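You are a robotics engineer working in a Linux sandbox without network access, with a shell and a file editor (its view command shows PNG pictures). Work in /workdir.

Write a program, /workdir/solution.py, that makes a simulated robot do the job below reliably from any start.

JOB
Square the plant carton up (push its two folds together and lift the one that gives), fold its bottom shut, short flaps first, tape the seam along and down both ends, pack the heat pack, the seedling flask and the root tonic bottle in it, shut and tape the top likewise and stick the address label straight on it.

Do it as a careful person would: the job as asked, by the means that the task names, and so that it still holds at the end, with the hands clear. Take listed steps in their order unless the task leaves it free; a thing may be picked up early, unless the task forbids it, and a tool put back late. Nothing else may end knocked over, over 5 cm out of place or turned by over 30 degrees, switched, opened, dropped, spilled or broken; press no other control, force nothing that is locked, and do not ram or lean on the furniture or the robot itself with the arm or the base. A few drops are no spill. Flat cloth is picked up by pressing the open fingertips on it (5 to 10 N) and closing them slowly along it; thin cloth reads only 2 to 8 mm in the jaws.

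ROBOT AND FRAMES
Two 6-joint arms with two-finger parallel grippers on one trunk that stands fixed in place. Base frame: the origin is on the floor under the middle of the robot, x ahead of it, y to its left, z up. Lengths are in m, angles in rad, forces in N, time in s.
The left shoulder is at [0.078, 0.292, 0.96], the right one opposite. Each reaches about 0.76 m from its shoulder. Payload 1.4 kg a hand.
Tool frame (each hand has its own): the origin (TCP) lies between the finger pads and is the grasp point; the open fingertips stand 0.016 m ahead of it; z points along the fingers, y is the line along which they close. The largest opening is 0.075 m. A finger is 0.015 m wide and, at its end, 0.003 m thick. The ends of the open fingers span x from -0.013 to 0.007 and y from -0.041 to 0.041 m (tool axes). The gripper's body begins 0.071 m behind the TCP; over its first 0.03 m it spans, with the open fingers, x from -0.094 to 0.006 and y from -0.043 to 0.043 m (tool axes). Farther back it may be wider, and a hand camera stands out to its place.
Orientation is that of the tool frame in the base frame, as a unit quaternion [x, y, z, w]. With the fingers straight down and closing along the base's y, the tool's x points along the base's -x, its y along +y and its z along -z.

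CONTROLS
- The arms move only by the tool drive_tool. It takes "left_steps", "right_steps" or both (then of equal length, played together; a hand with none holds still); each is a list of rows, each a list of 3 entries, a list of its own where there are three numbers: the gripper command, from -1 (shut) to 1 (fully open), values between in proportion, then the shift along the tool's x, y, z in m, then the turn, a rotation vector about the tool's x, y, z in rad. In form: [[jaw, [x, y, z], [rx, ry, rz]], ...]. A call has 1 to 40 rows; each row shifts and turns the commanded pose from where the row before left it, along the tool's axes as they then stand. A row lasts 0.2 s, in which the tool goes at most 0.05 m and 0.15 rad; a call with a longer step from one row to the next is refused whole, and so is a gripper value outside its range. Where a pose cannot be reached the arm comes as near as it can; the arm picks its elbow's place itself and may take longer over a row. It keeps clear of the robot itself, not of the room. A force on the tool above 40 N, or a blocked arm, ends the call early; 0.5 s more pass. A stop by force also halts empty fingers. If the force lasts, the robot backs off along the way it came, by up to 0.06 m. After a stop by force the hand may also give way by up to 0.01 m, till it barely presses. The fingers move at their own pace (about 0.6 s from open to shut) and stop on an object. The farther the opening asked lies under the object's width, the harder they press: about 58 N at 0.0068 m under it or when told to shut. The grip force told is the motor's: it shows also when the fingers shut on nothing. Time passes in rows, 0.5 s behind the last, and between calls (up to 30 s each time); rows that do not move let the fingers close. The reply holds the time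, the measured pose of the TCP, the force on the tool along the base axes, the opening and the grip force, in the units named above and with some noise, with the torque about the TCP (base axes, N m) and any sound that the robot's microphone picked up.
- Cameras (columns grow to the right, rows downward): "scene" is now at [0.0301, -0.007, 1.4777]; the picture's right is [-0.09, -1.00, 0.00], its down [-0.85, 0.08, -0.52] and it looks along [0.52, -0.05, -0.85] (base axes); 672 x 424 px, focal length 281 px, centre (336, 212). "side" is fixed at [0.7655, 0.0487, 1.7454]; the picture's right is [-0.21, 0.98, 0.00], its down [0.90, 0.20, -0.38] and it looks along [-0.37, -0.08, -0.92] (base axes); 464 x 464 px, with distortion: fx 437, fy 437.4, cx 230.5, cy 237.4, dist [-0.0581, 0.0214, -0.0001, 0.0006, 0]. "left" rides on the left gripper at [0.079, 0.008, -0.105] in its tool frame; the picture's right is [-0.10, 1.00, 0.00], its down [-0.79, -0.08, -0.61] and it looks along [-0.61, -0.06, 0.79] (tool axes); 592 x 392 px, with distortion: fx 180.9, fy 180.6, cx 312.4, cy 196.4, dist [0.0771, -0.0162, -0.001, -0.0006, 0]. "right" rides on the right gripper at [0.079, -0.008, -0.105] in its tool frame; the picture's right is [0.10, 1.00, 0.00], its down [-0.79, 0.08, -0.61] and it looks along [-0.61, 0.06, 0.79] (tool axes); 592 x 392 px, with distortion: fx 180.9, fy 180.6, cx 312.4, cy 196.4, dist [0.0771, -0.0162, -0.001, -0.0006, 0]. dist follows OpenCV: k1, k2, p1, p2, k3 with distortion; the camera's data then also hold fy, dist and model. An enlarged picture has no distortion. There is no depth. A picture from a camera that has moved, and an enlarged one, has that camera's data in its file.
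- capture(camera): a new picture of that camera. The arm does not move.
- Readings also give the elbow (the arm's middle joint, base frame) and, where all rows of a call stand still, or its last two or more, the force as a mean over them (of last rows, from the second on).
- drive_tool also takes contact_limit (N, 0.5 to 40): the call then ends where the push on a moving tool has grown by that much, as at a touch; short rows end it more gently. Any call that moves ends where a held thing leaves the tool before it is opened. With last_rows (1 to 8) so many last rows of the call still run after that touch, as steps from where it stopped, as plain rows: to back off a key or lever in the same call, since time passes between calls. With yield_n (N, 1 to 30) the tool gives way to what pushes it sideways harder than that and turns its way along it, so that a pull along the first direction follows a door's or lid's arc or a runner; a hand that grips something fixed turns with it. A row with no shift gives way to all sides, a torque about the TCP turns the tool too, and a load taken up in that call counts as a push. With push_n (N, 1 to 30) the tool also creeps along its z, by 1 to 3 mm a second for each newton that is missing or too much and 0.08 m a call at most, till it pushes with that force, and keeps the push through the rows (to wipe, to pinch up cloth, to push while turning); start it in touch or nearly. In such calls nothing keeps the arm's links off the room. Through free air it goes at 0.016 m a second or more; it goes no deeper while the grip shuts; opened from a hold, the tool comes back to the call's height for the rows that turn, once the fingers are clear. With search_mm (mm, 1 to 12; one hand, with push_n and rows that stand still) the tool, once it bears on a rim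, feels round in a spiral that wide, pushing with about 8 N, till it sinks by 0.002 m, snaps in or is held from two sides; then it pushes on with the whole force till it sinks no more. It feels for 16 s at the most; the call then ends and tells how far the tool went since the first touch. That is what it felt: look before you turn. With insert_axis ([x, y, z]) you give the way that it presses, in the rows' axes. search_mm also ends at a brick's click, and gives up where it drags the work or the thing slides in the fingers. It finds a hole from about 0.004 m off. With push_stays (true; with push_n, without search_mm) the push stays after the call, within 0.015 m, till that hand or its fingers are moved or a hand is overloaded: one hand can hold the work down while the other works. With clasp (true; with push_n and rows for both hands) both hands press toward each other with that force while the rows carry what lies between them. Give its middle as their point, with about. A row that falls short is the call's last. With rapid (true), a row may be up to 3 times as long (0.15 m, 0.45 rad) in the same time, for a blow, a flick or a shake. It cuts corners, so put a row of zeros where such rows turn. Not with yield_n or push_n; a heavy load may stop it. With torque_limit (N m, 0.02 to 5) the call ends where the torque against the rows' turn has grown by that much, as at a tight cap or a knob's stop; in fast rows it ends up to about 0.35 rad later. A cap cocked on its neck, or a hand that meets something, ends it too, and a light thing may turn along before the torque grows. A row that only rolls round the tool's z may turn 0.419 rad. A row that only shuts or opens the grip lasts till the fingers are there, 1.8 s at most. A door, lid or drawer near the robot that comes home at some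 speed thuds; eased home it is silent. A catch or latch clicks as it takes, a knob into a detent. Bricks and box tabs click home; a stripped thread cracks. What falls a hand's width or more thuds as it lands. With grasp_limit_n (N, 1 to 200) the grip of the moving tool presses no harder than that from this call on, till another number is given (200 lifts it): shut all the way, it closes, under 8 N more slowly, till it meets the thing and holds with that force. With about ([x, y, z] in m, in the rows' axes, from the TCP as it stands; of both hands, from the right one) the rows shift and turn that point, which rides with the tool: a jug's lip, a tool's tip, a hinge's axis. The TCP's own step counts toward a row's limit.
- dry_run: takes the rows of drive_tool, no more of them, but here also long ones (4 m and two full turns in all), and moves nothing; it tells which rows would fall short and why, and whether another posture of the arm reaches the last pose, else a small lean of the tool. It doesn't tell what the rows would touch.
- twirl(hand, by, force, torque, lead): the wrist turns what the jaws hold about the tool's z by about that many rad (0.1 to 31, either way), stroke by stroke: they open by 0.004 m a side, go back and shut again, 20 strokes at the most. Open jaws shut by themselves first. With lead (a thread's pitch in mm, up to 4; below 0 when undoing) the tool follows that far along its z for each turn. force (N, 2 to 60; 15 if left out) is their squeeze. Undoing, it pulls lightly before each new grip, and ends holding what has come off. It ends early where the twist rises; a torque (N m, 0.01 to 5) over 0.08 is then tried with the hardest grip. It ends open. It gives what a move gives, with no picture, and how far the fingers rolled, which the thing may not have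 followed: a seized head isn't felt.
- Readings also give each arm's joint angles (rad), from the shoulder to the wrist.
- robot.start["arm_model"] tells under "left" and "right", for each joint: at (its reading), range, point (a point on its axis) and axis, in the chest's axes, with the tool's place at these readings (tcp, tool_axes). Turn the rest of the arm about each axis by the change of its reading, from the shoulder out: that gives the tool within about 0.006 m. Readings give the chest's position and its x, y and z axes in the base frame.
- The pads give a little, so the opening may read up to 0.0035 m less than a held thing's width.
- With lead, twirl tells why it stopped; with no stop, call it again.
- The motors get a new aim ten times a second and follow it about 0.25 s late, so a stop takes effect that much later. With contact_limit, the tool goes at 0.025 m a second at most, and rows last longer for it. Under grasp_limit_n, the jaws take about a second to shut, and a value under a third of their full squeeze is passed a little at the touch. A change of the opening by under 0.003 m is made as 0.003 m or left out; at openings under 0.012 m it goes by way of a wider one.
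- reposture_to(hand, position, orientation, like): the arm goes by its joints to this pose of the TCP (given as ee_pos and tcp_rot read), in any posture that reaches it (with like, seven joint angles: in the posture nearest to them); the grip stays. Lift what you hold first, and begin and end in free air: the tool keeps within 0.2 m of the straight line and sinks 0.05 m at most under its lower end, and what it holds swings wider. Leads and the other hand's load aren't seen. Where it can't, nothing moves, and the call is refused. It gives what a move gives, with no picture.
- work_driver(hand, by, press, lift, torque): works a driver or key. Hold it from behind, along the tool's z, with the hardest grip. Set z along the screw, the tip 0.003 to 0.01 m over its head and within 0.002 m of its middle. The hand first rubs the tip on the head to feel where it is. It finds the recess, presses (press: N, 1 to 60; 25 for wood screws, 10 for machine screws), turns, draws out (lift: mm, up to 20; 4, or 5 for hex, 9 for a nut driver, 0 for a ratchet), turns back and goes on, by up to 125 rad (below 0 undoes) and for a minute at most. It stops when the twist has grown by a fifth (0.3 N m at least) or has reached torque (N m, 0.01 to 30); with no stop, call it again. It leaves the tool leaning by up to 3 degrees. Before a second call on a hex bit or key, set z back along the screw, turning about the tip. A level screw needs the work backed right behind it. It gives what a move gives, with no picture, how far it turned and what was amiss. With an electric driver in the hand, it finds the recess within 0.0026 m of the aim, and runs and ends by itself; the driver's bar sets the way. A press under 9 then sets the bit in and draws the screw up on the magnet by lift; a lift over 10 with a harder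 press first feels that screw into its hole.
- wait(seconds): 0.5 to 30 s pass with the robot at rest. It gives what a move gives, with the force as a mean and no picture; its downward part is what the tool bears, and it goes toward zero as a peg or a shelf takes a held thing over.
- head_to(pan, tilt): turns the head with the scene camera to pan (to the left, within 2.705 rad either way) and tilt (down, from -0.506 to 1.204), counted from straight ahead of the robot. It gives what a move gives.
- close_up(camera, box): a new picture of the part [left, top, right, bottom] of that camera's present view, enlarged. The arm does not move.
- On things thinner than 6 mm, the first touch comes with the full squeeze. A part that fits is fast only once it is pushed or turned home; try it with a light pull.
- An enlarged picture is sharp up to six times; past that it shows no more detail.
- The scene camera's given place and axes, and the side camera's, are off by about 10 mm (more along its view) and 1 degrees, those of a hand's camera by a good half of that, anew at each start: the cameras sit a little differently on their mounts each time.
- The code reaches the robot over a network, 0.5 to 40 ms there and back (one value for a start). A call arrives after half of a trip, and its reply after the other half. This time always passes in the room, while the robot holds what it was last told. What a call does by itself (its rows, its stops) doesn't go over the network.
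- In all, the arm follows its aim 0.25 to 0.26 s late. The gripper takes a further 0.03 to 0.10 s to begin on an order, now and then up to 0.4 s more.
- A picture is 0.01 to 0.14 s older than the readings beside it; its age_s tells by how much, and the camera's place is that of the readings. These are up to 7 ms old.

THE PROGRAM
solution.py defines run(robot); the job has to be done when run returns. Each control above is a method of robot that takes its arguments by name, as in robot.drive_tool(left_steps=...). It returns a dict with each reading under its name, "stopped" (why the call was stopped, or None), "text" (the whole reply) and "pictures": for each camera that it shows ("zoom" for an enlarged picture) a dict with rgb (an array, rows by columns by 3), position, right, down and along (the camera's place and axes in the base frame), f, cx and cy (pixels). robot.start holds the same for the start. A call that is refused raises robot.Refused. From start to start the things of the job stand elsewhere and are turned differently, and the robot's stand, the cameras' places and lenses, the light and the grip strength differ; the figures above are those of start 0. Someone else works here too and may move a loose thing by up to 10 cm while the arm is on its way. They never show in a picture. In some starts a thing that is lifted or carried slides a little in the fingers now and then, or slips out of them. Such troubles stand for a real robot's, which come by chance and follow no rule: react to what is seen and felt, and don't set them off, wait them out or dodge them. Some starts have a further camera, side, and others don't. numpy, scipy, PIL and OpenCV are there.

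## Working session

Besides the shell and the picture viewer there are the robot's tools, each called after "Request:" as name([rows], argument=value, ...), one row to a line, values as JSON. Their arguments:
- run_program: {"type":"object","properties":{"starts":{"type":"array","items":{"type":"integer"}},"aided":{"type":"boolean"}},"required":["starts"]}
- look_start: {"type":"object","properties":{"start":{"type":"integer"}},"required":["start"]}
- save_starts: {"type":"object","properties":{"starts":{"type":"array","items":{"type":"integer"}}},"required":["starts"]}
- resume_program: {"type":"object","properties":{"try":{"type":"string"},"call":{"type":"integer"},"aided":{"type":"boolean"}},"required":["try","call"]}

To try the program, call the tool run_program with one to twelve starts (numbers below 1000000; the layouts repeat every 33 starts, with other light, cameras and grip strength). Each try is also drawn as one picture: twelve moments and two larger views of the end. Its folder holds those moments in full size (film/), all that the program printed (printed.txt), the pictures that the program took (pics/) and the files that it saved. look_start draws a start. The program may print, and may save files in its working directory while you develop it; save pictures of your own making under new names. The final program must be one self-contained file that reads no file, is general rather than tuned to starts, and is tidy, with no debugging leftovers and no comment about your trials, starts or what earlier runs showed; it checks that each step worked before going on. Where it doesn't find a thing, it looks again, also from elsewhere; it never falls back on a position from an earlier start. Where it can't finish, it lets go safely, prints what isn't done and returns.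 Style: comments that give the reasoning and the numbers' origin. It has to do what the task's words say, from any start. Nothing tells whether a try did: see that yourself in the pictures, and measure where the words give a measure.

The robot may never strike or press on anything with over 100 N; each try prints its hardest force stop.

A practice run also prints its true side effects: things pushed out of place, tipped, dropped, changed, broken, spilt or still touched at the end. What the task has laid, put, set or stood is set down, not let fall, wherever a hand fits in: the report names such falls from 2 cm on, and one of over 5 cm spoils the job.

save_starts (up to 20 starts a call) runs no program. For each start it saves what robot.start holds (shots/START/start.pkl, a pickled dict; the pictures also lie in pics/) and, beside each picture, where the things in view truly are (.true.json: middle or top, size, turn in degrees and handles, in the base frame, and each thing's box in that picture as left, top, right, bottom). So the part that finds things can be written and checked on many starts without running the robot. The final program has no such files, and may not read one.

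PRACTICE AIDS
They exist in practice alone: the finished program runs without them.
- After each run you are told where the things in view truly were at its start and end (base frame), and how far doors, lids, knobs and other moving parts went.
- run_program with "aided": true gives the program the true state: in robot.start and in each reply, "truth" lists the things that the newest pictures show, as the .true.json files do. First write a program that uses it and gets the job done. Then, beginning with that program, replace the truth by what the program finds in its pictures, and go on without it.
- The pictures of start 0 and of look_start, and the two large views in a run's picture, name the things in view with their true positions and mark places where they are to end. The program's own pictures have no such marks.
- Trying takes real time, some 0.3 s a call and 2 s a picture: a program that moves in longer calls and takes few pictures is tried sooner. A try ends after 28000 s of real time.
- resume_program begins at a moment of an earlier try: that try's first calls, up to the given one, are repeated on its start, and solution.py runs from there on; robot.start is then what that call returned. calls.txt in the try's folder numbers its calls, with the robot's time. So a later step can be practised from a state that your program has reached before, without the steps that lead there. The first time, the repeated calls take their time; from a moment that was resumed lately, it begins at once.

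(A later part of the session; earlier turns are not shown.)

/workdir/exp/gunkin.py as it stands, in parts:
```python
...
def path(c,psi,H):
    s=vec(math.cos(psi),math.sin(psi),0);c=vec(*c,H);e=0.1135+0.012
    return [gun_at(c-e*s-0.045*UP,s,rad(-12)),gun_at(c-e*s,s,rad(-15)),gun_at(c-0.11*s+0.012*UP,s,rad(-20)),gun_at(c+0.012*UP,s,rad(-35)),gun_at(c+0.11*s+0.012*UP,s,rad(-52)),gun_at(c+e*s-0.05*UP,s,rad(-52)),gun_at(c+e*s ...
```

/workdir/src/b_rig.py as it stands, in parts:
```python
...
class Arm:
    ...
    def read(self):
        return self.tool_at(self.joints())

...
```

Request:
run_program(starts=[356,357,358,359,360,361,362,363,364,365,366,367])

```text
start 356: the program ran to its end; ended at 1335 s after 810 calls; force stops 0; side effects: none; picture: runs/178_start356/film.png
truly, at the start (base frame, m): heat pack middle [0.633, 0.326, 0.751], turned 66.0 degrees; plant carton inside top [0.407, 0.161, 0.818], turned -89.0 degrees; seedling flask middle [0.474, 0.358, 0.779], turned 77.0 degrees; root tonic bottle middle [0.645, 0.145, 0.781], turned 169.0 degrees; address label middle [0.643, -0.194, 0.815], turned -104.0 degrees; plant carton back bottom flap middle [0.366, 0.01, 0.751], turned to 0.0 degrees (shut 90.0, open 0.0); plant carton left bottom flap middle [0.366, 0.195, 0.748], turned to 0.0 degrees (shut 90.0, open 0.0); plant carton front bottom flap middle [0.363, 0.16, 0.742], turned to 0.0 degrees (shut 90.0, open 0.0); plant carton back wall middle [0.459, 0.012, 0.751], turned to 178.0 degrees (shut 90.0, open 0.0); plant carton left wall middle [0.456, 0.197, 0.748], turned to 2.0 degrees (shut 90.0, open 0.0); plant carton back top flap middle [0.553, 0.014, 0.751], turned to 0.0 degrees (shut 90.0, open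 0.0); plant carton left top flap middle [0.546, 0.199, 0.748], turned to 0.0 degrees (shut 90.0, open 0.0); plant carton front top flap middle [0.55, 0.164, 0.742], turned to 0.0 degrees (shut 90.0, open 0.0); green tape gun middle [0.547, 0.481, 0.769], turned 1.0 degrees
truly, at the end (base frame, m): heat pack middle [0.381, 0.026, 0.758], turned -145.0 degrees; plant carton inside top [0.442, 0.042, 0.748], turned -146.0 degrees; seedling flask middle [0.465, 0.017, 0.783], turned -138.0 degrees; root tonic bottle middle [0.433, 0.082, 0.784], turned 76.0 degrees; address label middle [0.425, 0.073, 0.855], turned -56.0 degrees; parts block middle [0.458, -0.72, 0.748], turned -90.0 degrees; level float middle [0.458, -0.763, 0.789], turned -90.0 degrees; green tape gun middle [0.537, 0.475, 0.769], turned 1.0 degrees; level tube middle [0.458, -0.812, 0.78], turned -90.0 degrees; pot deck middle [0.568, -0.495, 0.754], turned -2.0 degrees
truly, parts that move: plant carton back bottom flap turns from 90 (shut) to 0 (open) degrees: 0 at the start, -1.5 to 90.5 on the way, 90 at the end; plant carton left bottom flap turns from 90 (shut) to 0 (open) degrees: 0 at the start, 0 to 154.4 on the way, 89.7 at the end; plant carton front bottom flap turns from 90 (shut) to 0 (open) degrees: 0 at the start, -1.5 to 90.5 on the way, 90 at the end; plant carton back wall turns from 90 (shut) to 0 (open) degrees: 178 at the start, 45 to 178 on the way, 89.9 at the end; plant carton left wall turns from 90 (shut) to 0 (open) degrees: 2 at the start, 2 to 135 on the way, 90.1 at the end; plant carton back top flap turns from 90 (shut) to 0 (open) degrees: 0 at the start, -1.5 to 90.5 on the way, 90.4 at the end; plant carton left top flap turns from 90 (shut) to 0 (open) degrees: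 0 at the start, -0.2 to 153.5 on the way, 92 at the end; plant carton front top flap turns from 90 (shut) to 0 (open) degrees: 0 at the start, -2.1 to 90.5 on the way, 90.4 at the end

start 357: the program ran to its end; ended at 1404 s after 851 calls; force stops 0; side effects: none; picture: runs/178_start357/film.png
truly, at the start (base frame, m): plant carton middle [0.454, 0.023, 0.742], turned -103.0 degrees; heat pack middle [0.587, 0.249, 0.751], turned 23.0 degrees; plant carton inside top [0.405, 0.034, 0.818], turned -103.0 degrees; seedling flask middle [0.427, 0.246, 0.779], turned 153.0 degrees; root tonic bottle middle [0.696, 0.004, 0.781], turned 30.0 degrees; address label middle [0.589, -0.315, 0.815], turned -96.0 degrees; plant carton back bottom flap middle [0.329, -0.103, 0.751], turned to 0.0 degrees (shut 90.0, open 0.0); plant carton right bottom flap middle [0.325, -0.138, 0.744], turned to -0.0 degrees (shut 90.0, open 0.0); plant carton back wall middle [0.421, -0.123, 0.751], turned to 178.0 degrees (shut 90.0, open 0.0); plant carton front bottom flap middle [0.362, 0.044, 0.742], turned to 0.0 degrees (shut 90.0, open 0.0); plant carton back top flap middle [0.512, -0.144, 0.751], turned to 0.0 degrees (shut 90.0, open 0.0); plant carton left bottom flap middle [0.374, 0.077, 0.748], turned to 0.0 degrees (shut 90.0, open 0.0); plant carton left wall middle [0.461, 0.057, 0.748], turned to 2.0 degrees (shut 90.0, open 0.0); plant carton front top flap middle [0.545, 0.003, 0.742], turned to 0.0 degrees (shut 90.0, open 0.0); plant carton left top flap middle [0.549, 0.038, 0.748], turned to 0.0 degrees (shut 90.0, open 0.0); green tape gun middle [0.538, 0.387, 0.769], turned 3.0 degrees
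truly, at the end (base frame, m): plant carton middle [0.49, -0.023, 0.797], turned -148.0 degrees; heat pack middle [0.384, 0.026, 0.758], turned -149.0 degrees; plant carton inside top [0.449, 0.042, 0.748], turned -148.0 degrees; seedling flask middle [0.468, 0.016, 0.783], turned -62.0 degrees; root tonic bottle middle [0.436, 0.083, 0.784], turned -61.0 degrees; address label middle [0.434, 0.077, 0.855], turned -58.0 degrees; pot deck middle [0.518, -0.595, 0.754], turned -2.0 degrees; parts block middle [0.408, -0.82, 0.748], turned -90.0 degrees; level float middle [0.408, -0.863, 0.789], turned -90.0 degrees; green tape gun middle [0.534, 0.384, 0.769], turned 4.0 degrees
truly, parts that move: plant carton back bottom flap turns from 90 (shut) to 0 (open) degrees: 0 at the start, -25 to 90.4 on the way, 90 at the end; plant carton right bottom flap turns from 90 (shut) to 0 (open) degrees: -0 at the start, -0.1 to 157 on the way, 89.7 at the end; plant carton back wall turns from 90 (shut) to 0 (open) degrees: 178 at the start, 45 to 178 on the way, 89.7 at the end; plant carton front bottom flap turns from 90 (shut) to 0 (open) degrees: 0 at the start, -0.5 to 90.4 on the way, 90 at the end; plant carton back top flap turns from 90 (shut) to 0 (open) degrees: 0 at the start, -0.5 to 90.6 on the way, 90.5 at the end; plant carton left bottom flap turns from 90 (shut) to 0 (open) degrees: 0 at the start, 0 to 155.1 on the way, 89.7 at the end; plant carton left wall turns from 90 (shut) to 0 (open) degrees: 2 at the start, 2 to 135 on the way, 90.3 at the end; plant carton front top flap turns from 90 (shut) to 0 (open) degrees: 0 at the start, -2 to 90.6 on the way, 90.5 at the end

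start 358: the program ran to its end; ended at 1421 s after 886 calls; force stops 0; side effects: none; picture: runs/178_start358/film.png
truly, at the start (base frame, m): heat pack middle [0.716, 0.251, 0.751], turned 86.0 degrees; plant carton inside top [0.488, 0.125, 0.818], turned -108.0 degrees; seedling flask middle [0.419, 0.301, 0.779], turned -144.0 degrees; root tonic bottle middle [0.516, 0.322, 0.781], turned -29.0 degrees; address label middle [0.459, -0.263, 0.815], turned -113.0 degrees; plant carton back bottom flap middle [0.4, -0.005, 0.751], turned to 0.0 degrees (shut 90.0, open 0.0); plant carton right bottom flap middle [0.393, -0.039, 0.744], turned to -0.0 degrees (shut 90.0, open 0.0); plant carton back wall middle [0.49, -0.033, 0.751], turned to 178.0 degrees (shut 90.0, open 0.0); plant carton front bottom flap middle [0.446, 0.138, 0.742], turned to 0.0 degrees (shut 90.0, open 0.0); plant carton left bottom flap middle [0.46, 0.17, 0.748], turned to 0.0 degrees (shut 90.0, open 0.0); plant carton back top flap middle [0.579, -0.062, 0.751], turned to 0.0 degrees (shut 90.0, open 0.0); plant carton left wall middle [0.546, 0.143, 0.748], turned to 2.0 degrees (shut 90.0, open 0.0); label feeder middle [0.483, -0.273, 0.777], turned -113.0 degrees; plant carton front top flap middle [0.625, 0.081, 0.742], turned to 0.0 degrees (shut 90.0, open 0.0)
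truly, at the end (base frame, m): heat pack middle [0.39, 0.039, 0.758], turned 27.0 degrees; plant carton inside top [0.449, 0.044, 0.748], turned -153.0 degrees; seedling flask middle [0.473, 0.015, 0.783], turned -104.0 degrees; root tonic bottle middle [0.447, 0.083, 0.784], turned -99.0 degrees; address label middle [0.435, 0.079, 0.855], turned -64.0 degrees; parts block middle [0.458, -0.77, 0.748], turned -90.0 degrees; level float middle [0.458, -0.813, 0.789], turned -90.0 degrees; pot deck middle [0.568, -0.545, 0.754], turned -2.0 degrees; label feeder middle [0.483, -0.273, 0.777], turned -113.0 degrees; green tape gun middle [0.557, 0.435, 0.769], turned 4.0 degrees; level tube middle [0.458, -0.862, 0.78], turned -90.0 degrees
truly, parts that move: plant carton back bottom flap turns from 90 (shut) to 0 (open) degrees: 0 at the start, -23.7 to 90.6 on the way, 90 at the end; plant carton right bottom flap turns from 90 (shut) to 0 (open) degrees: -0 at the start, -0.8 to 160.6 on the way, 89.7 at the end; plant carton back wall turns from 90 (shut) to 0 (open) degrees: 178 at the start, 45 to 178 on the way, 89.4 at the end; plant carton front bottom flap turns from 90 (shut) to 0 (open) degrees: 0 at the start, -1.4 to 90.7 on the way, 90 at the end; plant carton left bottom flap turns from 90 (shut) to 0 (open) degrees: 0 at the start, 0 to 153.3 on the way, 89.7 at the end; plant carton back top flap turns from 90 (shut) to 0 (open) degrees: 0 at the start, -0.7 to 90.5 on the way, 90.4 at the end; plant carton left wall turns from 90 (shut) to 0 (open) degrees: 2 at the start, 2 to 135 on the way, 90.6 at the end; plant carton front top flap turns from 90 (shut) to 0 (open) degrees: 0 at the start, -1.8 to 90.5 on the way, 90.4 at the end

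start 359: the program ran to its end; ended at 1318 s after 784 calls; force stops 0; side effects: none; picture: runs/178_start359/film.png
truly, at the start (base frame, m): plant carton middle [0.476, 0.07, 0.742], turned -90.0 degrees; heat pack middle [0.578, 0.255, 0.751], turned -3.0 degrees; plant carton inside top [0.426, 0.07, 0.818], turned -90.0 degrees; seedling flask middle [0.473, 0.247, 0.779], turned 43.0 degrees; root tonic bottle middle [0.648, 0.157, 0.781], turned 104.0 degrees; address label middle [0.513, -0.31, 0.815], turned -90.0 degrees; plant carton back bottom flap middle [0.382, -0.08, 0.751], turned to 0.0 degrees (shut 90.0, open 0.0); plant carton left bottom flap middle [0.386, 0.105, 0.748], turned to 0.0 degrees (shut 90.0, open 0.0); plant carton back wall middle [0.476, -0.08, 0.751], turned to 178.0 degrees (shut 90.0, open 0.0); plant carton front bottom flap middle [0.382, 0.07, 0.742], turned to 0.0 degrees (shut 90.0, open 0.0); plant carton left wall middle [0.476, 0.105, 0.748], turned to 2.0 degrees (shut 90.0, open 0.0); green tape gun middle [0.507, 0.379, 0.769], turned 2.0 degrees; plant carton back top flap middle [0.57, -0.08, 0.751], turned to 0.0 degrees (shut 90.0, open 0.0); plant carton left top flap middle [0.566, 0.105, 0.748], turned to 0.0 degrees (shut 90.0, open 0.0); label feeder middle [0.539, -0.31, 0.777], turned -90.0 degrees; plant carton front top flap middle [0.57, 0.07, 0.742], turned to 0.0 degrees (shut 90.0, open 0.0)
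truly, at the end (base frame, m): heat pack middle [0.379, 0.021, 0.758], turned -147.0 degrees; plant carton inside top [0.443, 0.037, 0.748], turned -147.0 degrees; seedling flask middle [0.464, 0.009, 0.783], turned -173.0 degrees; root tonic bottle middle [0.435, 0.079, 0.784], turned 65.0 degrees; address label middle [0.423, 0.067, 0.855], turned -57.0 degrees; pot deck middle [0.518, -0.595, 0.754], turned -2.0 degrees; green tape gun middle [0.498, 0.377, 0.769], turned 2.0 degrees; parts block middle [0.408, -0.82, 0.748], turned -90.0 degrees; level float middle [0.408, -0.863, 0.789], turned -90.0 degrees; label feeder middle [0.539, -0.31, 0.777], turned -90.0 degrees
truly, parts that move: plant carton back bottom flap turns from 90 (shut) to 0 (open) degrees: 0 at the start, -19 to 90.5 on the way, 90 at the end; plant carton left bottom flap turns from 90 (shut) to 0 (open) degrees: 0 at the start, 0 to 153.5 on the way, 89.7 at the end; plant carton back wall turns from 90 (shut) to 0 (open) degrees: 178 at the start, 45 to 178 on the way, 89.5 at the end; plant carton front bottom flap turns from 90 (shut) to 0 (open) degrees: 0 at the start, -1.4 to 90.6 on the way, 90 at the end; plant carton left wall turns from 90 (shut) to 0 (open) degrees: 2 at the start, 2 to 135 on the way, 90.5 at the end; plant carton back top flap turns from 90 (shut) to 0 (open) degrees: 0 at the start, -0.9 to 90.4 on the way, 90.4 at the end; plant carton left top flap turns from 90 (shut) to 0 (open) degrees: 0 at the start, -0.3 to 154.8 on the way, 92 at the end; plant carton front top flap turns from 90 (shut) to 0 (open) degrees: 0 at the start, -1.5 to 90.5 on the way, 90.4 at the end

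start 360: the program ran to its end; ended at 1274 s after 762 calls; force stops 0; side effects: none; picture: runs/178_start360/film.png
truly, at the start (base frame, m): heat pack middle [0.613, 0.245, 0.751], turned -16.0 degrees; plant carton inside top [0.443, 0.061, 0.818], turned -95.0 degrees; seedling flask middle [0.356, 0.234, 0.779], turned -132.0 degrees; root tonic bottle middle [0.431, 0.239, 0.781], turned 90.0 degrees; address label middle [0.451, -0.276, 0.815], turned -104.0 degrees; plant carton back bottom flap middle [0.384, -0.084, 0.751], turned to 0.0 degrees (shut 90.0, open 0.0); plant carton front bottom flap middle [0.398, 0.065, 0.742], turned to 0.0 degrees (shut 90.0, open 0.0); plant carton back wall middle [0.478, -0.093, 0.751], turned to 178.0 degrees (shut 90.0, open 0.0); plant carton left bottom flap middle [0.406, 0.1, 0.748], turned to 0.0 degrees (shut 90.0, open 0.0); plant carton left wall middle [0.495, 0.091, 0.748], turned to 2.0 degrees (shut 90.0, open 0.0); label feeder middle [0.476, -0.282, 0.777], turned -104.0 degrees; plant carton back top flap middle [0.571, -0.102, 0.751], turned to 0.0 degrees (shut 90.0, open 0.0); green tape gun middle [0.52, 0.372, 0.769], turned -1.0 degrees; plant carton front top flap middle [0.585, 0.047, 0.742], turned to 0.0 degrees (shut 90.0, open 0.0); plant carton left top flap middle [0.585, 0.083, 0.748], turned to 0.0 degrees (shut 90.0, open 0.0)
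truly, at the end (base frame, m): heat pack middle [0.358, 0.02, 0.758], turned -144.0 degrees; plant carton inside top [0.424, 0.039, 0.748], turned -144.0 degrees; seedling flask middle [0.445, 0.01, 0.783], turned -38.0 degrees; root tonic bottle middle [0.406, 0.081, 0.784], turned 32.0 degrees; address label middle [0.404, 0.071, 0.855], turned -55.0 degrees; pot deck middle [0.518, -0.595, 0.754], turned -2.0 degrees; parts block middle [0.408, -0.82, 0.748], turned -90.0 degrees; green tape gun middle [0.509, 0.367, 0.769], turned 1.0 degrees; label feeder middle [0.476, -0.282, 0.777], turned -104.0 degrees; level float middle [0.408, -0.863, 0.789], turned -90.0 degrees
truly, parts that move: plant carton back bottom flap turns from 90 (shut) to 0 (open) degrees: 0 at the start, -21.8 to 90.5 on the way, 90 at the end; plant carton front bottom flap turns from 90 (shut) to 0 (open) degrees: 0 at the start, -0.1 to 90.5 on the way, 90 at the end; plant carton back wall turns from 90 (shut) to 0 (open) degrees: 178 at the start, 45 to 178 on the way, 89.9 at the end; plant carton left bottom flap turns from 90 (shut) to 0 (open) degrees: 0 at the start, 0 to 157.1 on the way, 89.8 at the end; plant carton left wall turns from 90 (shut) to 0 (open) degrees: 2 at the start, 2 to 135 on the way, 90.1 at the end; plant carton back top flap turns from 90 (shut) to 0 (open) degrees: 0 at the start, -1.1 to 90.5 on the way, 90.4 at the end; plant carton front top flap turns from 90 (shut) to 0 (open) degrees: 0 at the start, -2.1 to 90.4 on the way, 90.4 at the end; plant carton left top flap turns from 90 (shut) to 0 (open) degrees: 0 at the start, -0.3 to 155.4 on the way, 91.8 at the end

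start 361: the program ran to its end; ended at 1305 s after 784 calls; force stops 0; side effects: none; picture: runs/178_start361/film.png
truly, at the start (base frame, m): heat pack middle [0.686, 0.205, 0.751], turned -71.0 degrees; plant carton inside top [0.495, 0.068, 0.818], turned -109.0 degrees; seedling flask middle [0.406, 0.244, 0.779], turned -157.0 degrees; root tonic bottle middle [0.497, 0.219, 0.781], turned -50.0 degrees; address label middle [0.495, -0.341, 0.815], turned -109.0 degrees; plant carton back bottom flap middle [0.404, -0.06, 0.751], turned to 0.0 degrees (shut 90.0, open 0.0); plant carton right bottom flap middle [0.397, -0.094, 0.744], turned to -0.0 degrees (shut 90.0, open 0.0); plant carton back wall middle [0.493, -0.09, 0.751], turned to 178.0 degrees (shut 90.0, open 0.0); plant carton front bottom flap middle [0.453, 0.082, 0.742], turned to 0.0 degrees (shut 90.0, open 0.0); plant carton left bottom flap middle [0.468, 0.114, 0.748], turned to 0.0 degrees (shut 90.0, open 0.0); plant carton back top flap middle [0.582, -0.121, 0.751], turned to 0.0 degrees (shut 90.0, open 0.0); plant carton left wall middle [0.553, 0.085, 0.748], turned to 2.0 degrees (shut 90.0, open 0.0); green tape gun middle [0.557, 0.379, 0.769], turned 2.0 degrees; label feeder middle [0.519, -0.35, 0.777], turned -109.0 degrees; plant carton front top flap middle [0.631, 0.021, 0.742], turned to 0.0 degrees (shut 90.0, open 0.0)
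truly, at the end (base frame, m): heat pack middle [0.394, 0.023, 0.758], turned -149.0 degrees; plant carton inside top [0.459, 0.04, 0.748], turned -150.0 degrees; seedling flask middle [0.477, 0.012, 0.783], turned -23.0 degrees; root tonic bottle middle [0.45, 0.077, 0.784], turned -152.0 degrees; address label middle [0.444, 0.072, 0.855], turned -61.0 degrees; label feeder middle [0.519, -0.35, 0.777], turned -109.0 degrees; pot deck middle [0.568, -0.595, 0.754], turned -2.0 degrees; parts block middle [0.458, -0.82, 0.748], turned -90.0 degrees; green tape gun middle [0.553, 0.383, 0.769], turned 3.0 degrees; level float middle [0.458, -0.863, 0.789], turned -90.0 degrees
truly, parts that move: plant carton back bottom flap turns from 90 (shut) to 0 (open) degrees: 0 at the start, -19.2 to 90.5 on the way, 90 at the end; plant carton right bottom flap turns from 90 (shut) to 0 (open) degrees: -0 at the start, -0.1 to 152.4 on the way, 89.7 at the end; plant carton back wall turns from 90 (shut) to 0 (open) degrees: 178 at the start, 45 to 178 on the way, 90.2 at the end; plant carton front bottom flap turns from 90 (shut) to 0 (open) degrees: 0 at the start, -0.1 to 90.5 on the way, 90 at the end; plant carton left bottom flap turns from 90 (shut) to 0 (open) degrees: 0 at the start, 0 to 159.4 on the way, 90.2 at the end; plant carton back top flap turns from 90 (shut) to 0 (open) degrees: 0 at the start, -0.9 to 90.6 on the way, 90.5 at the end; plant carton left wall turns from 90 (shut) to 0 (open) degrees: 2 at the start, 2 to 135 on the way, 89.8 at the end; plant carton front top flap turns from 90 (shut) to 0 (open) degrees: 0 at the start, -1.6 to 90.5 on the way, 90.5 at the end

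start 362: the program ran to its end; ended at 1549 s after 879 calls; force stops 0; side effects: none; picture: runs/178_start362/film.png
truly, at the start (base frame, m): heat pack middle [0.694, -0.018, 0.751], turned 107.0 degrees; plant carton inside top [0.484, 0.151, 0.818], turned -103.0 degrees; seedling flask middle [0.425, 0.32, 0.779], turned 136.0 degrees; root tonic bottle middle [0.654, 0.334, 0.781], turned -152.0 degrees; address label middle [0.651, -0.184, 0.815], turned -118.0 degrees; pot deck middle [0.568, -0.495, 0.754], turned -2.0 degrees; parts block middle [0.458, -0.72, 0.748], turned -90.0 degrees; level float middle [0.458, -0.763, 0.789], turned -90.0 degrees
truly, at the end (base frame, m): heat pack middle [0.384, 0.01, 0.758], turned 36.0 degrees; plant carton inside top [0.442, 0.032, 0.748], turned -144.0 degrees; seedling flask middle [0.466, 0.009, 0.783], turned -177.0 degrees; root tonic bottle middle [0.431, 0.076, 0.784], turned -175.0 degrees; address label middle [0.417, 0.065, 0.855], turned -54.0 degrees; parts block middle [0.458, -0.72, 0.748], turned -90.0 degrees; level float middle [0.458, -0.763, 0.789], turned -90.0 degrees; level tube middle [0.458, -0.812, 0.78], turned -90.0 degrees; pot deck middle [0.568, -0.495, 0.754], turned -2.0 degrees; green tape gun middle [0.591, 0.439, 0.769], turned 0.0 degrees
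truly, parts that move: plant carton left bottom flap turns from 90 (shut) to 0 (open) degrees: 0 at the start, 0 to 156.3 on the way, 89.7 at the end; plant carton front bottom flap turns from 90 (shut) to 0 (open) degrees: 0 at the start, -0.3 to 90.3 on the way, 90 at the end; plant carton left wall turns from 90 (shut) to 0 (open) degrees: 2 at the start, 2 to 135 on the way, 91.9 at the end; plant carton back bottom flap turns from 90 (shut) to 0 (open) degrees: 0 at the start, -22.8 to 90.3 on the way, 90 at the end; plant carton back wall turns from 90 (shut) to 0 (open) degrees: 178 at the start, 45 to 178 on the way, 88.1 at the end; plant carton right bottom flap turns from 90 (shut) to 0 (open) degrees: -0 at the start, -1.8 to 148.6 on the way, 89.7 at the end; plant carton left top flap turns from 90 (shut) to 0 (open) degrees: 0 at the start, -0.8 to 156.3 on the way, 91.4 at the end; plant carton front top flap turns from 90 (shut) to 0 (open) degrees: 0 at the start, -1.8 to 90.3 on the way, 90.3 at the end

start 363: the program ran to its end; ended at 1318 s after 771 calls; force stops 0; side effects: none; picture: runs/178_start363/film.png
truly, at the start (base frame, m): plant carton middle [0.399, 0.044, 0.742], turned -78.0 degrees; heat pack middle [0.641, 0.237, 0.751], turned 24.0 degrees; plant carton inside top [0.351, 0.033, 0.818], turned -78.0 degrees; seedling flask middle [0.361, 0.239, 0.779], turned -95.0 degrees; root tonic bottle middle [0.454, 0.222, 0.781], turned 152.0 degrees; address label middle [0.423, -0.307, 0.815], turned -109.0 degrees; plant carton back bottom flap middle [0.339, -0.122, 0.751], turned to 0.0 degrees (shut 90.0, open 0.0); plant carton left bottom flap middle [0.304, 0.059, 0.748], turned to 0.0 degrees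 (shut 90.0, open 0.0); plant carton front bottom flap middle [0.308, 0.024, 0.742], turned to 0.0 degrees (shut 90.0, open 0.0); plant carton left wall middle [0.392, 0.078, 0.748], turned to 2.0 degrees (shut 90.0, open 0.0); plant carton back wall middle [0.431, -0.103, 0.751], turned to 178.0 degrees (shut 90.0, open 0.0); plant carton left top flap middle [0.48, 0.097, 0.748], turned to 0.0 degrees (shut 90.0, open 0.0); plant carton front top flap middle [0.491, 0.063, 0.742], turned to 0.0 degrees (shut 90.0, open 0.0); plant carton back top flap middle [0.522, -0.083, 0.751], turned to 0.0 degrees (shut 90.0, open 0.0); label feeder middle [0.447, -0.315, 0.777], turned -109.0 degrees; green tape gun middle [0.492, 0.387, 0.769], turned 1.0 degrees
truly, at the end (base frame, m): heat pack middle [0.377, 0.017, 0.758], turned -147.0 degrees; plant carton inside top [0.436, 0.034, 0.748], turned -147.0 degrees; seedling flask middle [0.463, 0.005, 0.783], turned 48.0 degrees; root tonic bottle middle [0.43, 0.08, 0.784], turned 105.0 degrees; address label middle [0.418, 0.066, 0.855], turned -57.0 degrees; label feeder middle [0.447, -0.315, 0.777], turned -109.0 degrees; pot deck middle [0.518, -0.595, 0.754], turned -2.0 degrees; green tape gun middle [0.485, 0.384, 0.769], turned 2.0 degrees; parts block middle [0.408, -0.82, 0.748], turned -90.0 degrees; level float middle [0.408, -0.863, 0.789], turned -90.0 degrees
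truly, parts that move: plant carton back bottom flap turns from 90 (shut) to 0 (open) degrees: 0 at the start, -24.2 to 90.3 on the way, 90 at the end; plant carton left bottom flap turns from 90 (shut) to 0 (open) degrees: 0 at the start, 0 to 153.7 on the way, 89.7 at the end; plant carton front bottom flap turns from 90 (shut) to 0 (open) degrees: 0 at the start, -0.1 to 90.3 on the way, 90 at the end; plant carton left wall turns from 90 (shut) to 0 (open) degrees: 2 at the start, 2 to 135 on the way, 92.3 at the end; plant carton back wall turns from 90 (shut) to 0 (open) degrees: 178 at the start, 45 to 178 on the way, 87.7 at the end; plant carton left top flap turns from 90 (shut) to 0 (open) degrees: 0 at the start, -0.5 to 153.1 on the way, 90 at the end; plant carton front top flap turns from 90 (shut) to 0 (open) degrees: 0 at the start, -1.7 to 90.3 on the way, 90.2 at the end; plant carton back top flap turns from 90 (shut) to 0 (open) degrees: 0 at the start, -1.1 to 90.3 on the way, 90.3 at the end

start 364: the program ran to its end; ended at 1318 s after 790 calls; force stops 0; side effects: none; picture: runs/178_start364/film.png
truly, at the start (base frame, m): plant carton middle [0.481, 0.037, 0.742], turned -90.0 degrees; heat pack middle [0.637, 0.208, 0.751], turned 98.0 degrees; plant carton inside top [0.431, 0.036, 0.818], turned -90.0 degrees; seedling flask middle [0.437, 0.204, 0.779], turned -13.0 degrees; root tonic bottle middle [0.519, 0.197, 0.781], turned 172.0 degrees; address label middle [0.457, -0.308, 0.815], turned -123.0 degrees; plant carton back bottom flap middle [0.388, -0.114, 0.751], turned to 0.0 degrees (shut 90.0, open 0.0); plant carton left bottom flap middle [0.391, 0.071, 0.748], turned to 0.0 degrees (shut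 90.0, open 0.0); plant carton back wall middle [0.481, -0.113, 0.751], turned to 178.0 degrees (shut 90.0, open 0.0); plant carton front bottom flap middle [0.387, 0.036, 0.742], turned to 0.0 degrees (shut 90.0, open 0.0); plant carton left wall middle [0.481, 0.072, 0.748], turned to 2.0 degrees (shut 90.0, open 0.0); label feeder middle [0.479, -0.322, 0.777], turned -123.0 degrees; green tape gun middle [0.507, 0.379, 0.769], turned 2.0 degrees; plant carton back top flap middle [0.575, -0.113, 0.751], turned to 0.0 degrees (shut 90.0, open 0.0); plant carton left top flap middle [0.57, 0.072, 0.748], turned to 0.0 degrees (shut 90.0, open 0.0); plant carton front top flap middle [0.575, 0.037, 0.742], turned to 0.0 degrees (shut 90.0, open 0.0)
truly, at the end (base frame, m): heat pack middle [0.405, 0.035, 0.758], turned 32.0 degrees; plant carton inside top [0.468, 0.051, 0.748], turned -149.0 degrees; seedling flask middle [0.491, 0.026, 0.783], turned 117.0 degrees; root tonic bottle middle [0.463, 0.094, 0.784], turned 139.0 degrees; address label middle [0.453, 0.087, 0.855], turned -59.0 degrees; pot deck middle [0.518, -0.595, 0.754], turned -2.0 degrees; label feeder middle [0.479, -0.322, 0.777], turned -123.0 degrees; parts block middle [0.408, -0.82, 0.748], turned -90.0 degrees; green tape gun middle [0.501, 0.375, 0.769], turned 2.0 degrees; level float middle [0.408, -0.863, 0.789], turned -90.0 degrees
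truly, parts that move: plant carton back bottom flap turns from 90 (shut) to 0 (open) degrees: 0 at the start, -21.9 to 90.4 on the way, 90 at the end; plant carton left bottom flap turns from 90 (shut) to 0 (open) degrees: 0 at the start, 0 to 156 on the way, 89.7 at the end; plant carton back wall turns from 90 (shut) to 0 (open) degrees: 178 at the start, 45 to 178 on the way, 88.8 at the end; plant carton front bottom flap turns from 90 (shut) to 0 (open) degrees: 0 at the start, -0.4 to 90.4 on the way, 90 at the end; plant carton left wall turns from 90 (shut) to 0 (open) degrees: 2 at the start, 2 to 135 on the way, 91.2 at the end; plant carton back top flap turns from 90 (shut) to 0 (open) degrees: 0 at the start, -0.8 to 90.4 on the way, 90.3 at the end; plant carton left top flap turns from 90 (shut) to 0 (open) degrees: 0 at the start, -0.9 to 154.4 on the way, 90.5 at the end; plant carton front top flap turns from 90 (shut) to 0 (open) degrees: 0 at the start, -2.3 to 90.4 on the way, 90.3 at the end

start 365: the program ran to its end; ended at 1360 s after 814 calls; force stops 0; side effects: none; picture: runs/178_start365/film.png
truly, at the start (base frame, m): heat pack middle [0.596, 0.253, 0.751], turned -43.0 degrees; plant carton inside top [0.339, 0.138, 0.818], turned -96.0 degrees; seedling flask middle [0.448, 0.316, 0.779], turned -174.0 degrees; root tonic bottle middle [0.632, 0.163, 0.781], turned 154.0 degrees; address label middle [0.411, -0.302, 0.815], turned -84.0 degrees; plant carton back bottom flap middle [0.279, -0.007, 0.751], turned to 0.0 degrees (shut 90.0, open 0.0); plant carton left bottom flap middle [0.302, 0.177, 0.748], turned to 0.0 degrees (shut 90.0, open 0.0); plant carton back wall middle [0.372, -0.016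, 0.751], turned to 178.0 degrees (shut 90.0, open 0.0); plant carton left wall middle [0.392, 0.168, 0.748], turned to 2.0 degrees (shut 90.0, open 0.0); plant carton front bottom flap middle [0.295, 0.142, 0.742], turned to 0.0 degrees (shut 90.0, open 0.0); plant carton left top flap middle [0.481, 0.158, 0.748], turned to 0.0 degrees (shut 90.0, open 0.0); plant carton back top flap middle [0.466, -0.026, 0.751], turned to 0.0 degrees (shut 90.0, open 0.0); green tape gun middle [0.446, 0.437, 0.769], turned 2.0 degrees; plant carton front top flap middle [0.481, 0.123, 0.742], turned to 0.0 degrees (shut 90.0, open 0.0); label feeder middle [0.437, -0.299, 0.777], turned -84.0 degrees
truly, at the end (base frame, m): heat pack middle [0.39, 0.035, 0.758], turned -150.0 degrees; plant carton inside top [0.449, 0.046, 0.748], turned -150.0 degrees; root tonic bottle middle [0.442, 0.083, 0.784], turned 62.0 degrees; address label middle [0.429, 0.076, 0.855], turned -61.0 degrees; green tape gun middle [0.435, 0.435, 0.769], turned 2.0 degrees; pot deck middle [0.468, -0.545, 0.754], turned -2.0 degrees; parts block middle [0.358, -0.77, 0.748], turned -90.0 degrees; level float middle [0.358, -0.813, 0.789], turned -90.0 degrees; label feeder middle [0.437, -0.299, 0.777], turned -84.0 degrees; level tube middle [0.358, -0.862, 0.78], turned -90.0 degrees; folded green t-shirt middle [0.605, 0.711, 0.769], turned -89.0 degrees
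truly, parts that move: plant carton back bottom flap turns from 90 (shut) to 0 (open) degrees: 0 at the start, -20.2 to 90.3 on the way, 90 at the end; plant carton left bottom flap turns from 90 (shut) to 0 (open) degrees: 0 at the start, 0 to 154 on the way, 89.7 at the end; plant carton back wall turns from 90 (shut) to 0 (open) degrees: 178 at the start, 45 to 178 on the way, 90.9 at the end; plant carton left wall turns from 90 (shut) to 0 (open) degrees: 2 at the start, 2 to 135 on the way, 89.1 at the end; plant carton front bottom flap turns from 90 (shut) to 0 (open) degrees: 0 at the start, -1.5 to 90.3 on the way, 90 at the end; plant carton left top flap turns from 90 (shut) to 0 (open) degrees: 0 at the start, 0 to 158 on the way, 92.7 at the end; plant carton back top flap turns from 90 (shut) to 0 (open) degrees: 0 at the start, -1.1 to 90.5 on the way, 90.4 at the end; plant carton front top flap turns from 90 (shut) to 0 (open) degrees: 0 at the start, -1.4 to 90.5 on the way, 90.4 at the end

start 366: the program ran to its end; ended at 1322 s after 780 calls; force stops 0; side effects: none; picture: runs/178_start366/film.png
truly, at the start (base frame, m): plant carton middle [0.432, 0.06, 0.742], turned -57.0 degrees; heat pack middle [0.628, 0.202, 0.751], turned -160.0 degrees; plant carton inside top [0.39, 0.033, 0.818], turned -57.0 degrees; seedling flask middle [0.387, 0.236, 0.779], turned -88.0 degrees; root tonic bottle middle [0.644, 0.113, 0.781], turned -167.0 degrees; address label middle [0.4, -0.296, 0.815], turned -104.0 degrees; plant carton left bottom flap middle [0.337, 0.04, 0.748], turned to 0.0 degrees (shut 90.0, open 0.0); plant carton front bottom flap middle [0.353, 0.009, 0.742], turned to 0.0 degrees (shut 90.0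, open 0.0); plant carton left wall middle [0.412, 0.089, 0.748], turned to 2.0 degrees (shut 90.0, open 0.0); plant carton left top flap middle [0.488, 0.138, 0.748], turned to 0.0 degrees (shut 90.0, open 0.0); plant carton back bottom flap middle [0.434, -0.117, 0.751], turned to 0.0 degrees (shut 90.0, open 0.0); plant carton front top flap middle [0.51, 0.111, 0.742], turned to 0.0 degrees (shut 90.0, open 0.0); green tape gun middle [0.494, 0.368, 0.769], turned 0.0 degrees; plant carton back wall middle [0.513, -0.066, 0.751], turned to 178.0 degrees (shut 90.0, open 0.0); label feeder middle [0.425, -0.303, 0.777], turned -104.0 degrees; plant carton back top flap middle [0.592, -0.015, 0.751], turned to 0.0 degrees (shut 90.0, open 0.0)
truly, at the end (base frame, m): heat pack middle [0.383, 0.032, 0.758], turned 32.0 degrees; plant carton inside top [0.449, 0.046, 0.748], turned -151.0 degrees; seedling flask middle [0.466, 0.015, 0.783], turned 46.0 degrees; root tonic bottle middle [0.439, 0.087, 0.784], turned 177.0 degrees; address label middle [0.435, 0.079, 0.855], turned -62.0 degrees; label feeder middle [0.425, -0.303, 0.777], turned -104.0 degrees; pot deck middle [0.518, -0.595, 0.754], turned -2.0 degrees; green tape gun middle [0.488, 0.367, 0.769], turned 0.0 degrees; parts block middle [0.408, -0.82, 0.748], turned -90.0 degrees; level float middle [0.408, -0.863, 0.789], turned -90.0 degrees
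truly, parts that move: plant carton left bottom flap turns from 90 (shut) to 0 (open) degrees: 0 at the start, 0 to 156.9 on the way, 89.8 at the end; plant carton front bottom flap turns from 90 (shut) to 0 (open) degrees: 0 at the start, -0.1 to 90.5 on the way, 90 at the end; plant carton left wall turns from 90 (shut) to 0 (open) degrees: 2 at the start, 2 to 135 on the way, 89.3 at the end; plant carton left top flap turns from 90 (shut) to 0 (open) degrees: 0 at the start, -0.6 to 159.1 on the way, 93.1 at the end; plant carton back bottom flap turns from 90 (shut) to 0 (open) degrees: 0 at the start, -17.8 to 90.4 on the way, 90 at the end; plant carton front top flap turns from 90 (shut) to 0 (open) degrees: 0 at the start, -1.9 to 90.5 on the way, 90.4 at the end; plant carton back wall turns from 90 (shut) to 0 (open) degrees: 178 at the start, 45 to 178 on the way, 90.7 at the end; plant carton back top flap turns from 90 (shut) to 0 (open) degrees: 0 at the start, -1.3 to 90.5 on the way, 90.5 at the end

start 367: the program ran to its end; ended at 1308 s after 791 calls; force stops 0; side effects: none; picture: runs/178_start367/film.png
truly, at the start (base frame, m): plant carton middle [0.504, 0.064, 0.742], turned -83.0 degrees; heat pack middle [0.694, 0.195, 0.751], turned 8.0 degrees; plant carton inside top [0.455, 0.058, 0.818], turned -83.0 degrees; seedling flask middle [0.46, 0.244, 0.779], turned -16.0 degrees; root tonic bottle middle [0.676, 0.113, 0.781], turned -168.0 degrees; address label middle [0.585, -0.337, 0.815], turned -118.0 degrees; plant carton left bottom flap middle [0.411, 0.088, 0.748], turned to 0.0 degrees (shut 90.0, open 0.0); plant carton front bottom flap middle [0.411, 0.053, 0.742], turned to 0.0 degrees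 (shut 90.0, open 0.0); plant carton left wall middle [0.5, 0.099, 0.748], turned to 2.0 degrees (shut 90.0, open 0.0); plant carton back bottom flap middle [0.429, -0.096, 0.751], turned to 0.0 degrees (shut 90.0, open 0.0); plant carton left top flap middle [0.589, 0.11, 0.748], turned to 0.0 degrees (shut 90.0, open 0.0); plant carton front top flap middle [0.597, 0.075, 0.742], turned to 0.0 degrees (shut 90.0, open 0.0); plant carton back wall middle [0.522, -0.085, 0.751], turned to 178.0 degrees (shut 90.0, open 0.0); green tape gun middle [0.622, 0.369, 0.769], turned -1.0 degrees
truly, at the end (base frame, m): heat pack middle [0.377, 0.012, 0.758], turned -145.0 degrees; plant carton inside top [0.439, 0.035, 0.748], turned -143.0 degrees; seedling flask middle [0.461, 0.01, 0.783], turned 137.0 degrees; root tonic bottle middle [0.429, 0.072, 0.784], turned 175.0 degrees; address label middle [0.419, 0.067, 0.855], turned -54.0 degrees; pot deck middle [0.568, -0.595, 0.754], turned -2.0 degrees; parts block middle [0.458, -0.82, 0.748], turned -90.0 degrees; level float middle [0.458, -0.863, 0.789], turned -90.0 degrees
truly, parts that move: plant carton left bottom flap turns from 90 (shut) to 0 (open) degrees: 0 at the start, -1.3 to 153.9 on the way, 89.7 at the end; plant carton front bottom flap turns from 90 (shut) to 0 (open) degrees: 0 at the start, -1.5 to 90.4 on the way, 90 at the end; plant carton left wall turns from 90 (shut) to 0 (open) degrees: 2 at the start, 2 to 135 on the way, 90.5 at the end; plant carton back bottom flap turns from 90 (shut) to 0 (open) degrees: 0 at the start, -17.1 to 90.4 on the way, 90 at the end; plant carton left top flap turns from 90 (shut) to 0 (open) degrees: 0 at the start, -1.5 to 155.3 on the way, 92.8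 at the end; plant carton front top flap turns from 90 (shut) to 0 (open) degrees: 0 at the start, -2.3 to 90.5 on the way, 90.5 at the end; plant carton back wall turns from 90 (shut) to 0 (open) degrees: 178 at the start, 45 to 178 on the way, 89.5 at the end; plant carton back top flap turns from 90 (shut) to 0 (open) degrees: 0 at the start, -0.8 to 90.5 on the way, 90.5 at the end
```

```bash
cd /workdir && cmp solution.py final_v5.py && wc -c runs/178_*/printed.txt | head -13; cat ends; ./ends 178; for d in runs/178_*; do echo $d $(grep -c -i "held thing" $d/calls.txt); done; head -5 runs/178_start365/calls.txt | cut -c1-200; ls runs/178_start365 runs/178_start365/film
```

```text
0 runs/178_start356/printed.txt
0 runs/178_start357/printed.txt
0 runs/178_start358/printed.txt
0 runs/178_start359/printed.txt
0 runs/178_start360/printed.txt
0 runs/178_start361/printed.txt
0 runs/178_start362/printed.txt
0 runs/178_start363/printed.txt
0 runs/178_start364/printed.txt
0 runs/178_start365/printed.txt
0 runs/178_start366/printed.txt
0 runs/178_start367/printed.txt
0 total
#!/usr/bin/env python3
# ./ends RUN : last zoom of each try (the program's own final look at the carton)
import sys,cv2,glob,numpy as np
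ims=[]
for d in sorted(glob.glob('/workdir/runs/%03d_start*'%int(sys.argv[1]))):
    fs=sorted(glob.glob(d+'/pics/*_zoom.png'),key=lambda f:int(f.split('/')[-1].split('_')[0]))
    im=cv2.imread(fs[-1]);h,w=im.shape[:2]
    im=cv2.resize(im,(380,380*h//w),interpolation=cv2.INTER_AREA)
    t=np.zeros((270,380,3),np.uint8);t[:min(270,im.shape[0])]=im[:270]
    cv2.putText(t,d.split('_')[-1],(3,14),0,0.5,(0,255,255),1);ims.append(t)
while len(ims)%4: ims.append(np.zeros_like(ims[0]))
cv2.imwrite('/tmp/a.png',np.vstack([np.hstack(ims[i:i+4]) for i in range(0,len(ims),4)]))
runs/178_start356 0
runs/178_start357 0
runs/178_start358 0
runs/178_start359 0
runs/178_start360 0
runs/178_start361 0
runs/178_start362 0
runs/178_start363 0
runs/178_start364 0
runs/178_start365 0
runs/178_start366 0
runs/178_start367 0
1 1.1 s head_to
2 5.1 s drive_tool
3 5.1 s capture
4 5.5 s close_up
5 9.1 s drive_tool
runs/178_start365:
calls.txt
film
film.png
pics
printed.txt
solution.py

runs/178_start365/film:
00_0s.png
01_43s.png
02_84s.png
03_139s.png
04_221s.png
05_324s.png
06_457s.png
07_601s.png
08_745s.png
09_920s.png
10_1145s.png
11_1360s.png
```

View /tmp/a.png

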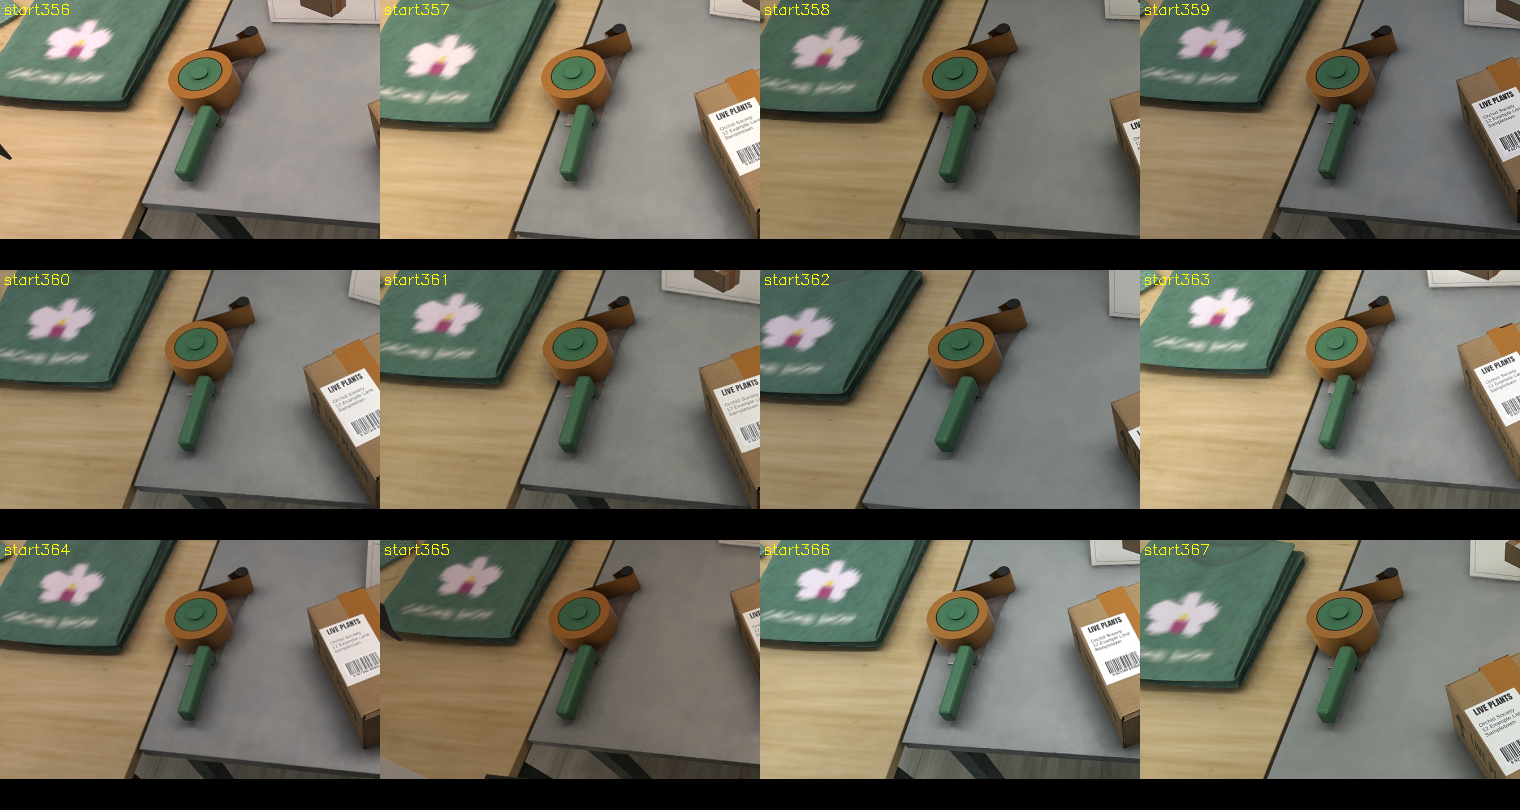

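View /workdir/runs/178_start365/film.png

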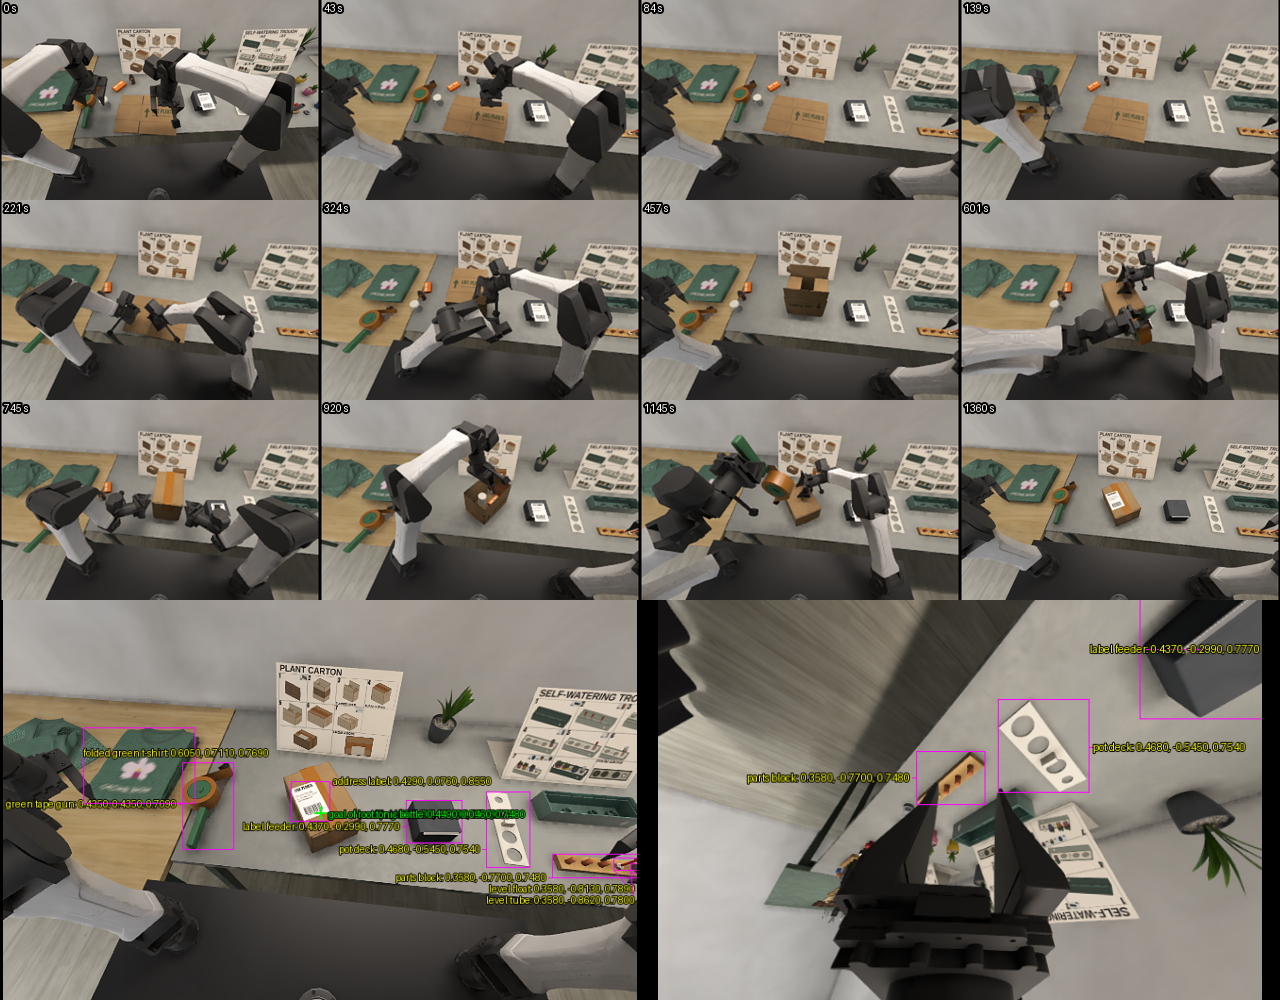

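```bash
cd /workdir && sed 's/fs\[-1\]/fs[-int(sys.argv[2])]/' ends > ends2 && chmod +x ends2 && ./ends2 178 2 && cp /tmp/a.png /tmp/b.png; python3 - <<'EOF'
import glob,json,os,re
d='runs/178_start365'
fs=sorted(glob.glob(d+'/pics/*_zoom.png'),key=lambda f:int(os.path.basename(f).split('_')[0]))
print(len(fs),[os.path.basename(f)[:-9] for f in fs[-75:]])
print(os.listdir(d+'/pics')[:6])
print(open(fs[-1][:-4]+'.json').read()[:600] if os.path.exists(fs[-1][:-4]+'.json') else 'nojson')
EOF
```

```text
157 ['367', '368', '370', '386', '387', '388', '389', '390', '407', '420', '484', '485', '486', '487', '488', '491', '503', '504', '505', '506', '507', '510', '524', '525', '526', '527', '528', '530', '540', '541', '542', '543', '544', '546', '557', '558', '559', '560', '561', '581', '582', '583', '584', '607', '608', '609', '634', '635', '637', '652', '653', '660', '669', '670', '672', '689', '690', '692', '706', '707', '724', '739', '804', '805', '829', '830', '831', '842', '848', '859', '860', '861', '862', '872', '873']
['669_zoom.json', '366_zoom.png', '831_zoom.json', '178_left.png', '007_left.json', '842_zoom.json']
{"position": [0.0315, 0.0077, 1.48], "right": [0.0989, -0.9951, 0.0], "down": [-0.8373, -0.0832, -0.5403], "along": [0.5377, 0.0534, -0.8415], "f": 804.3, "cx": 734.6, "cy": 164.2, "age_s": 0.038}
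```

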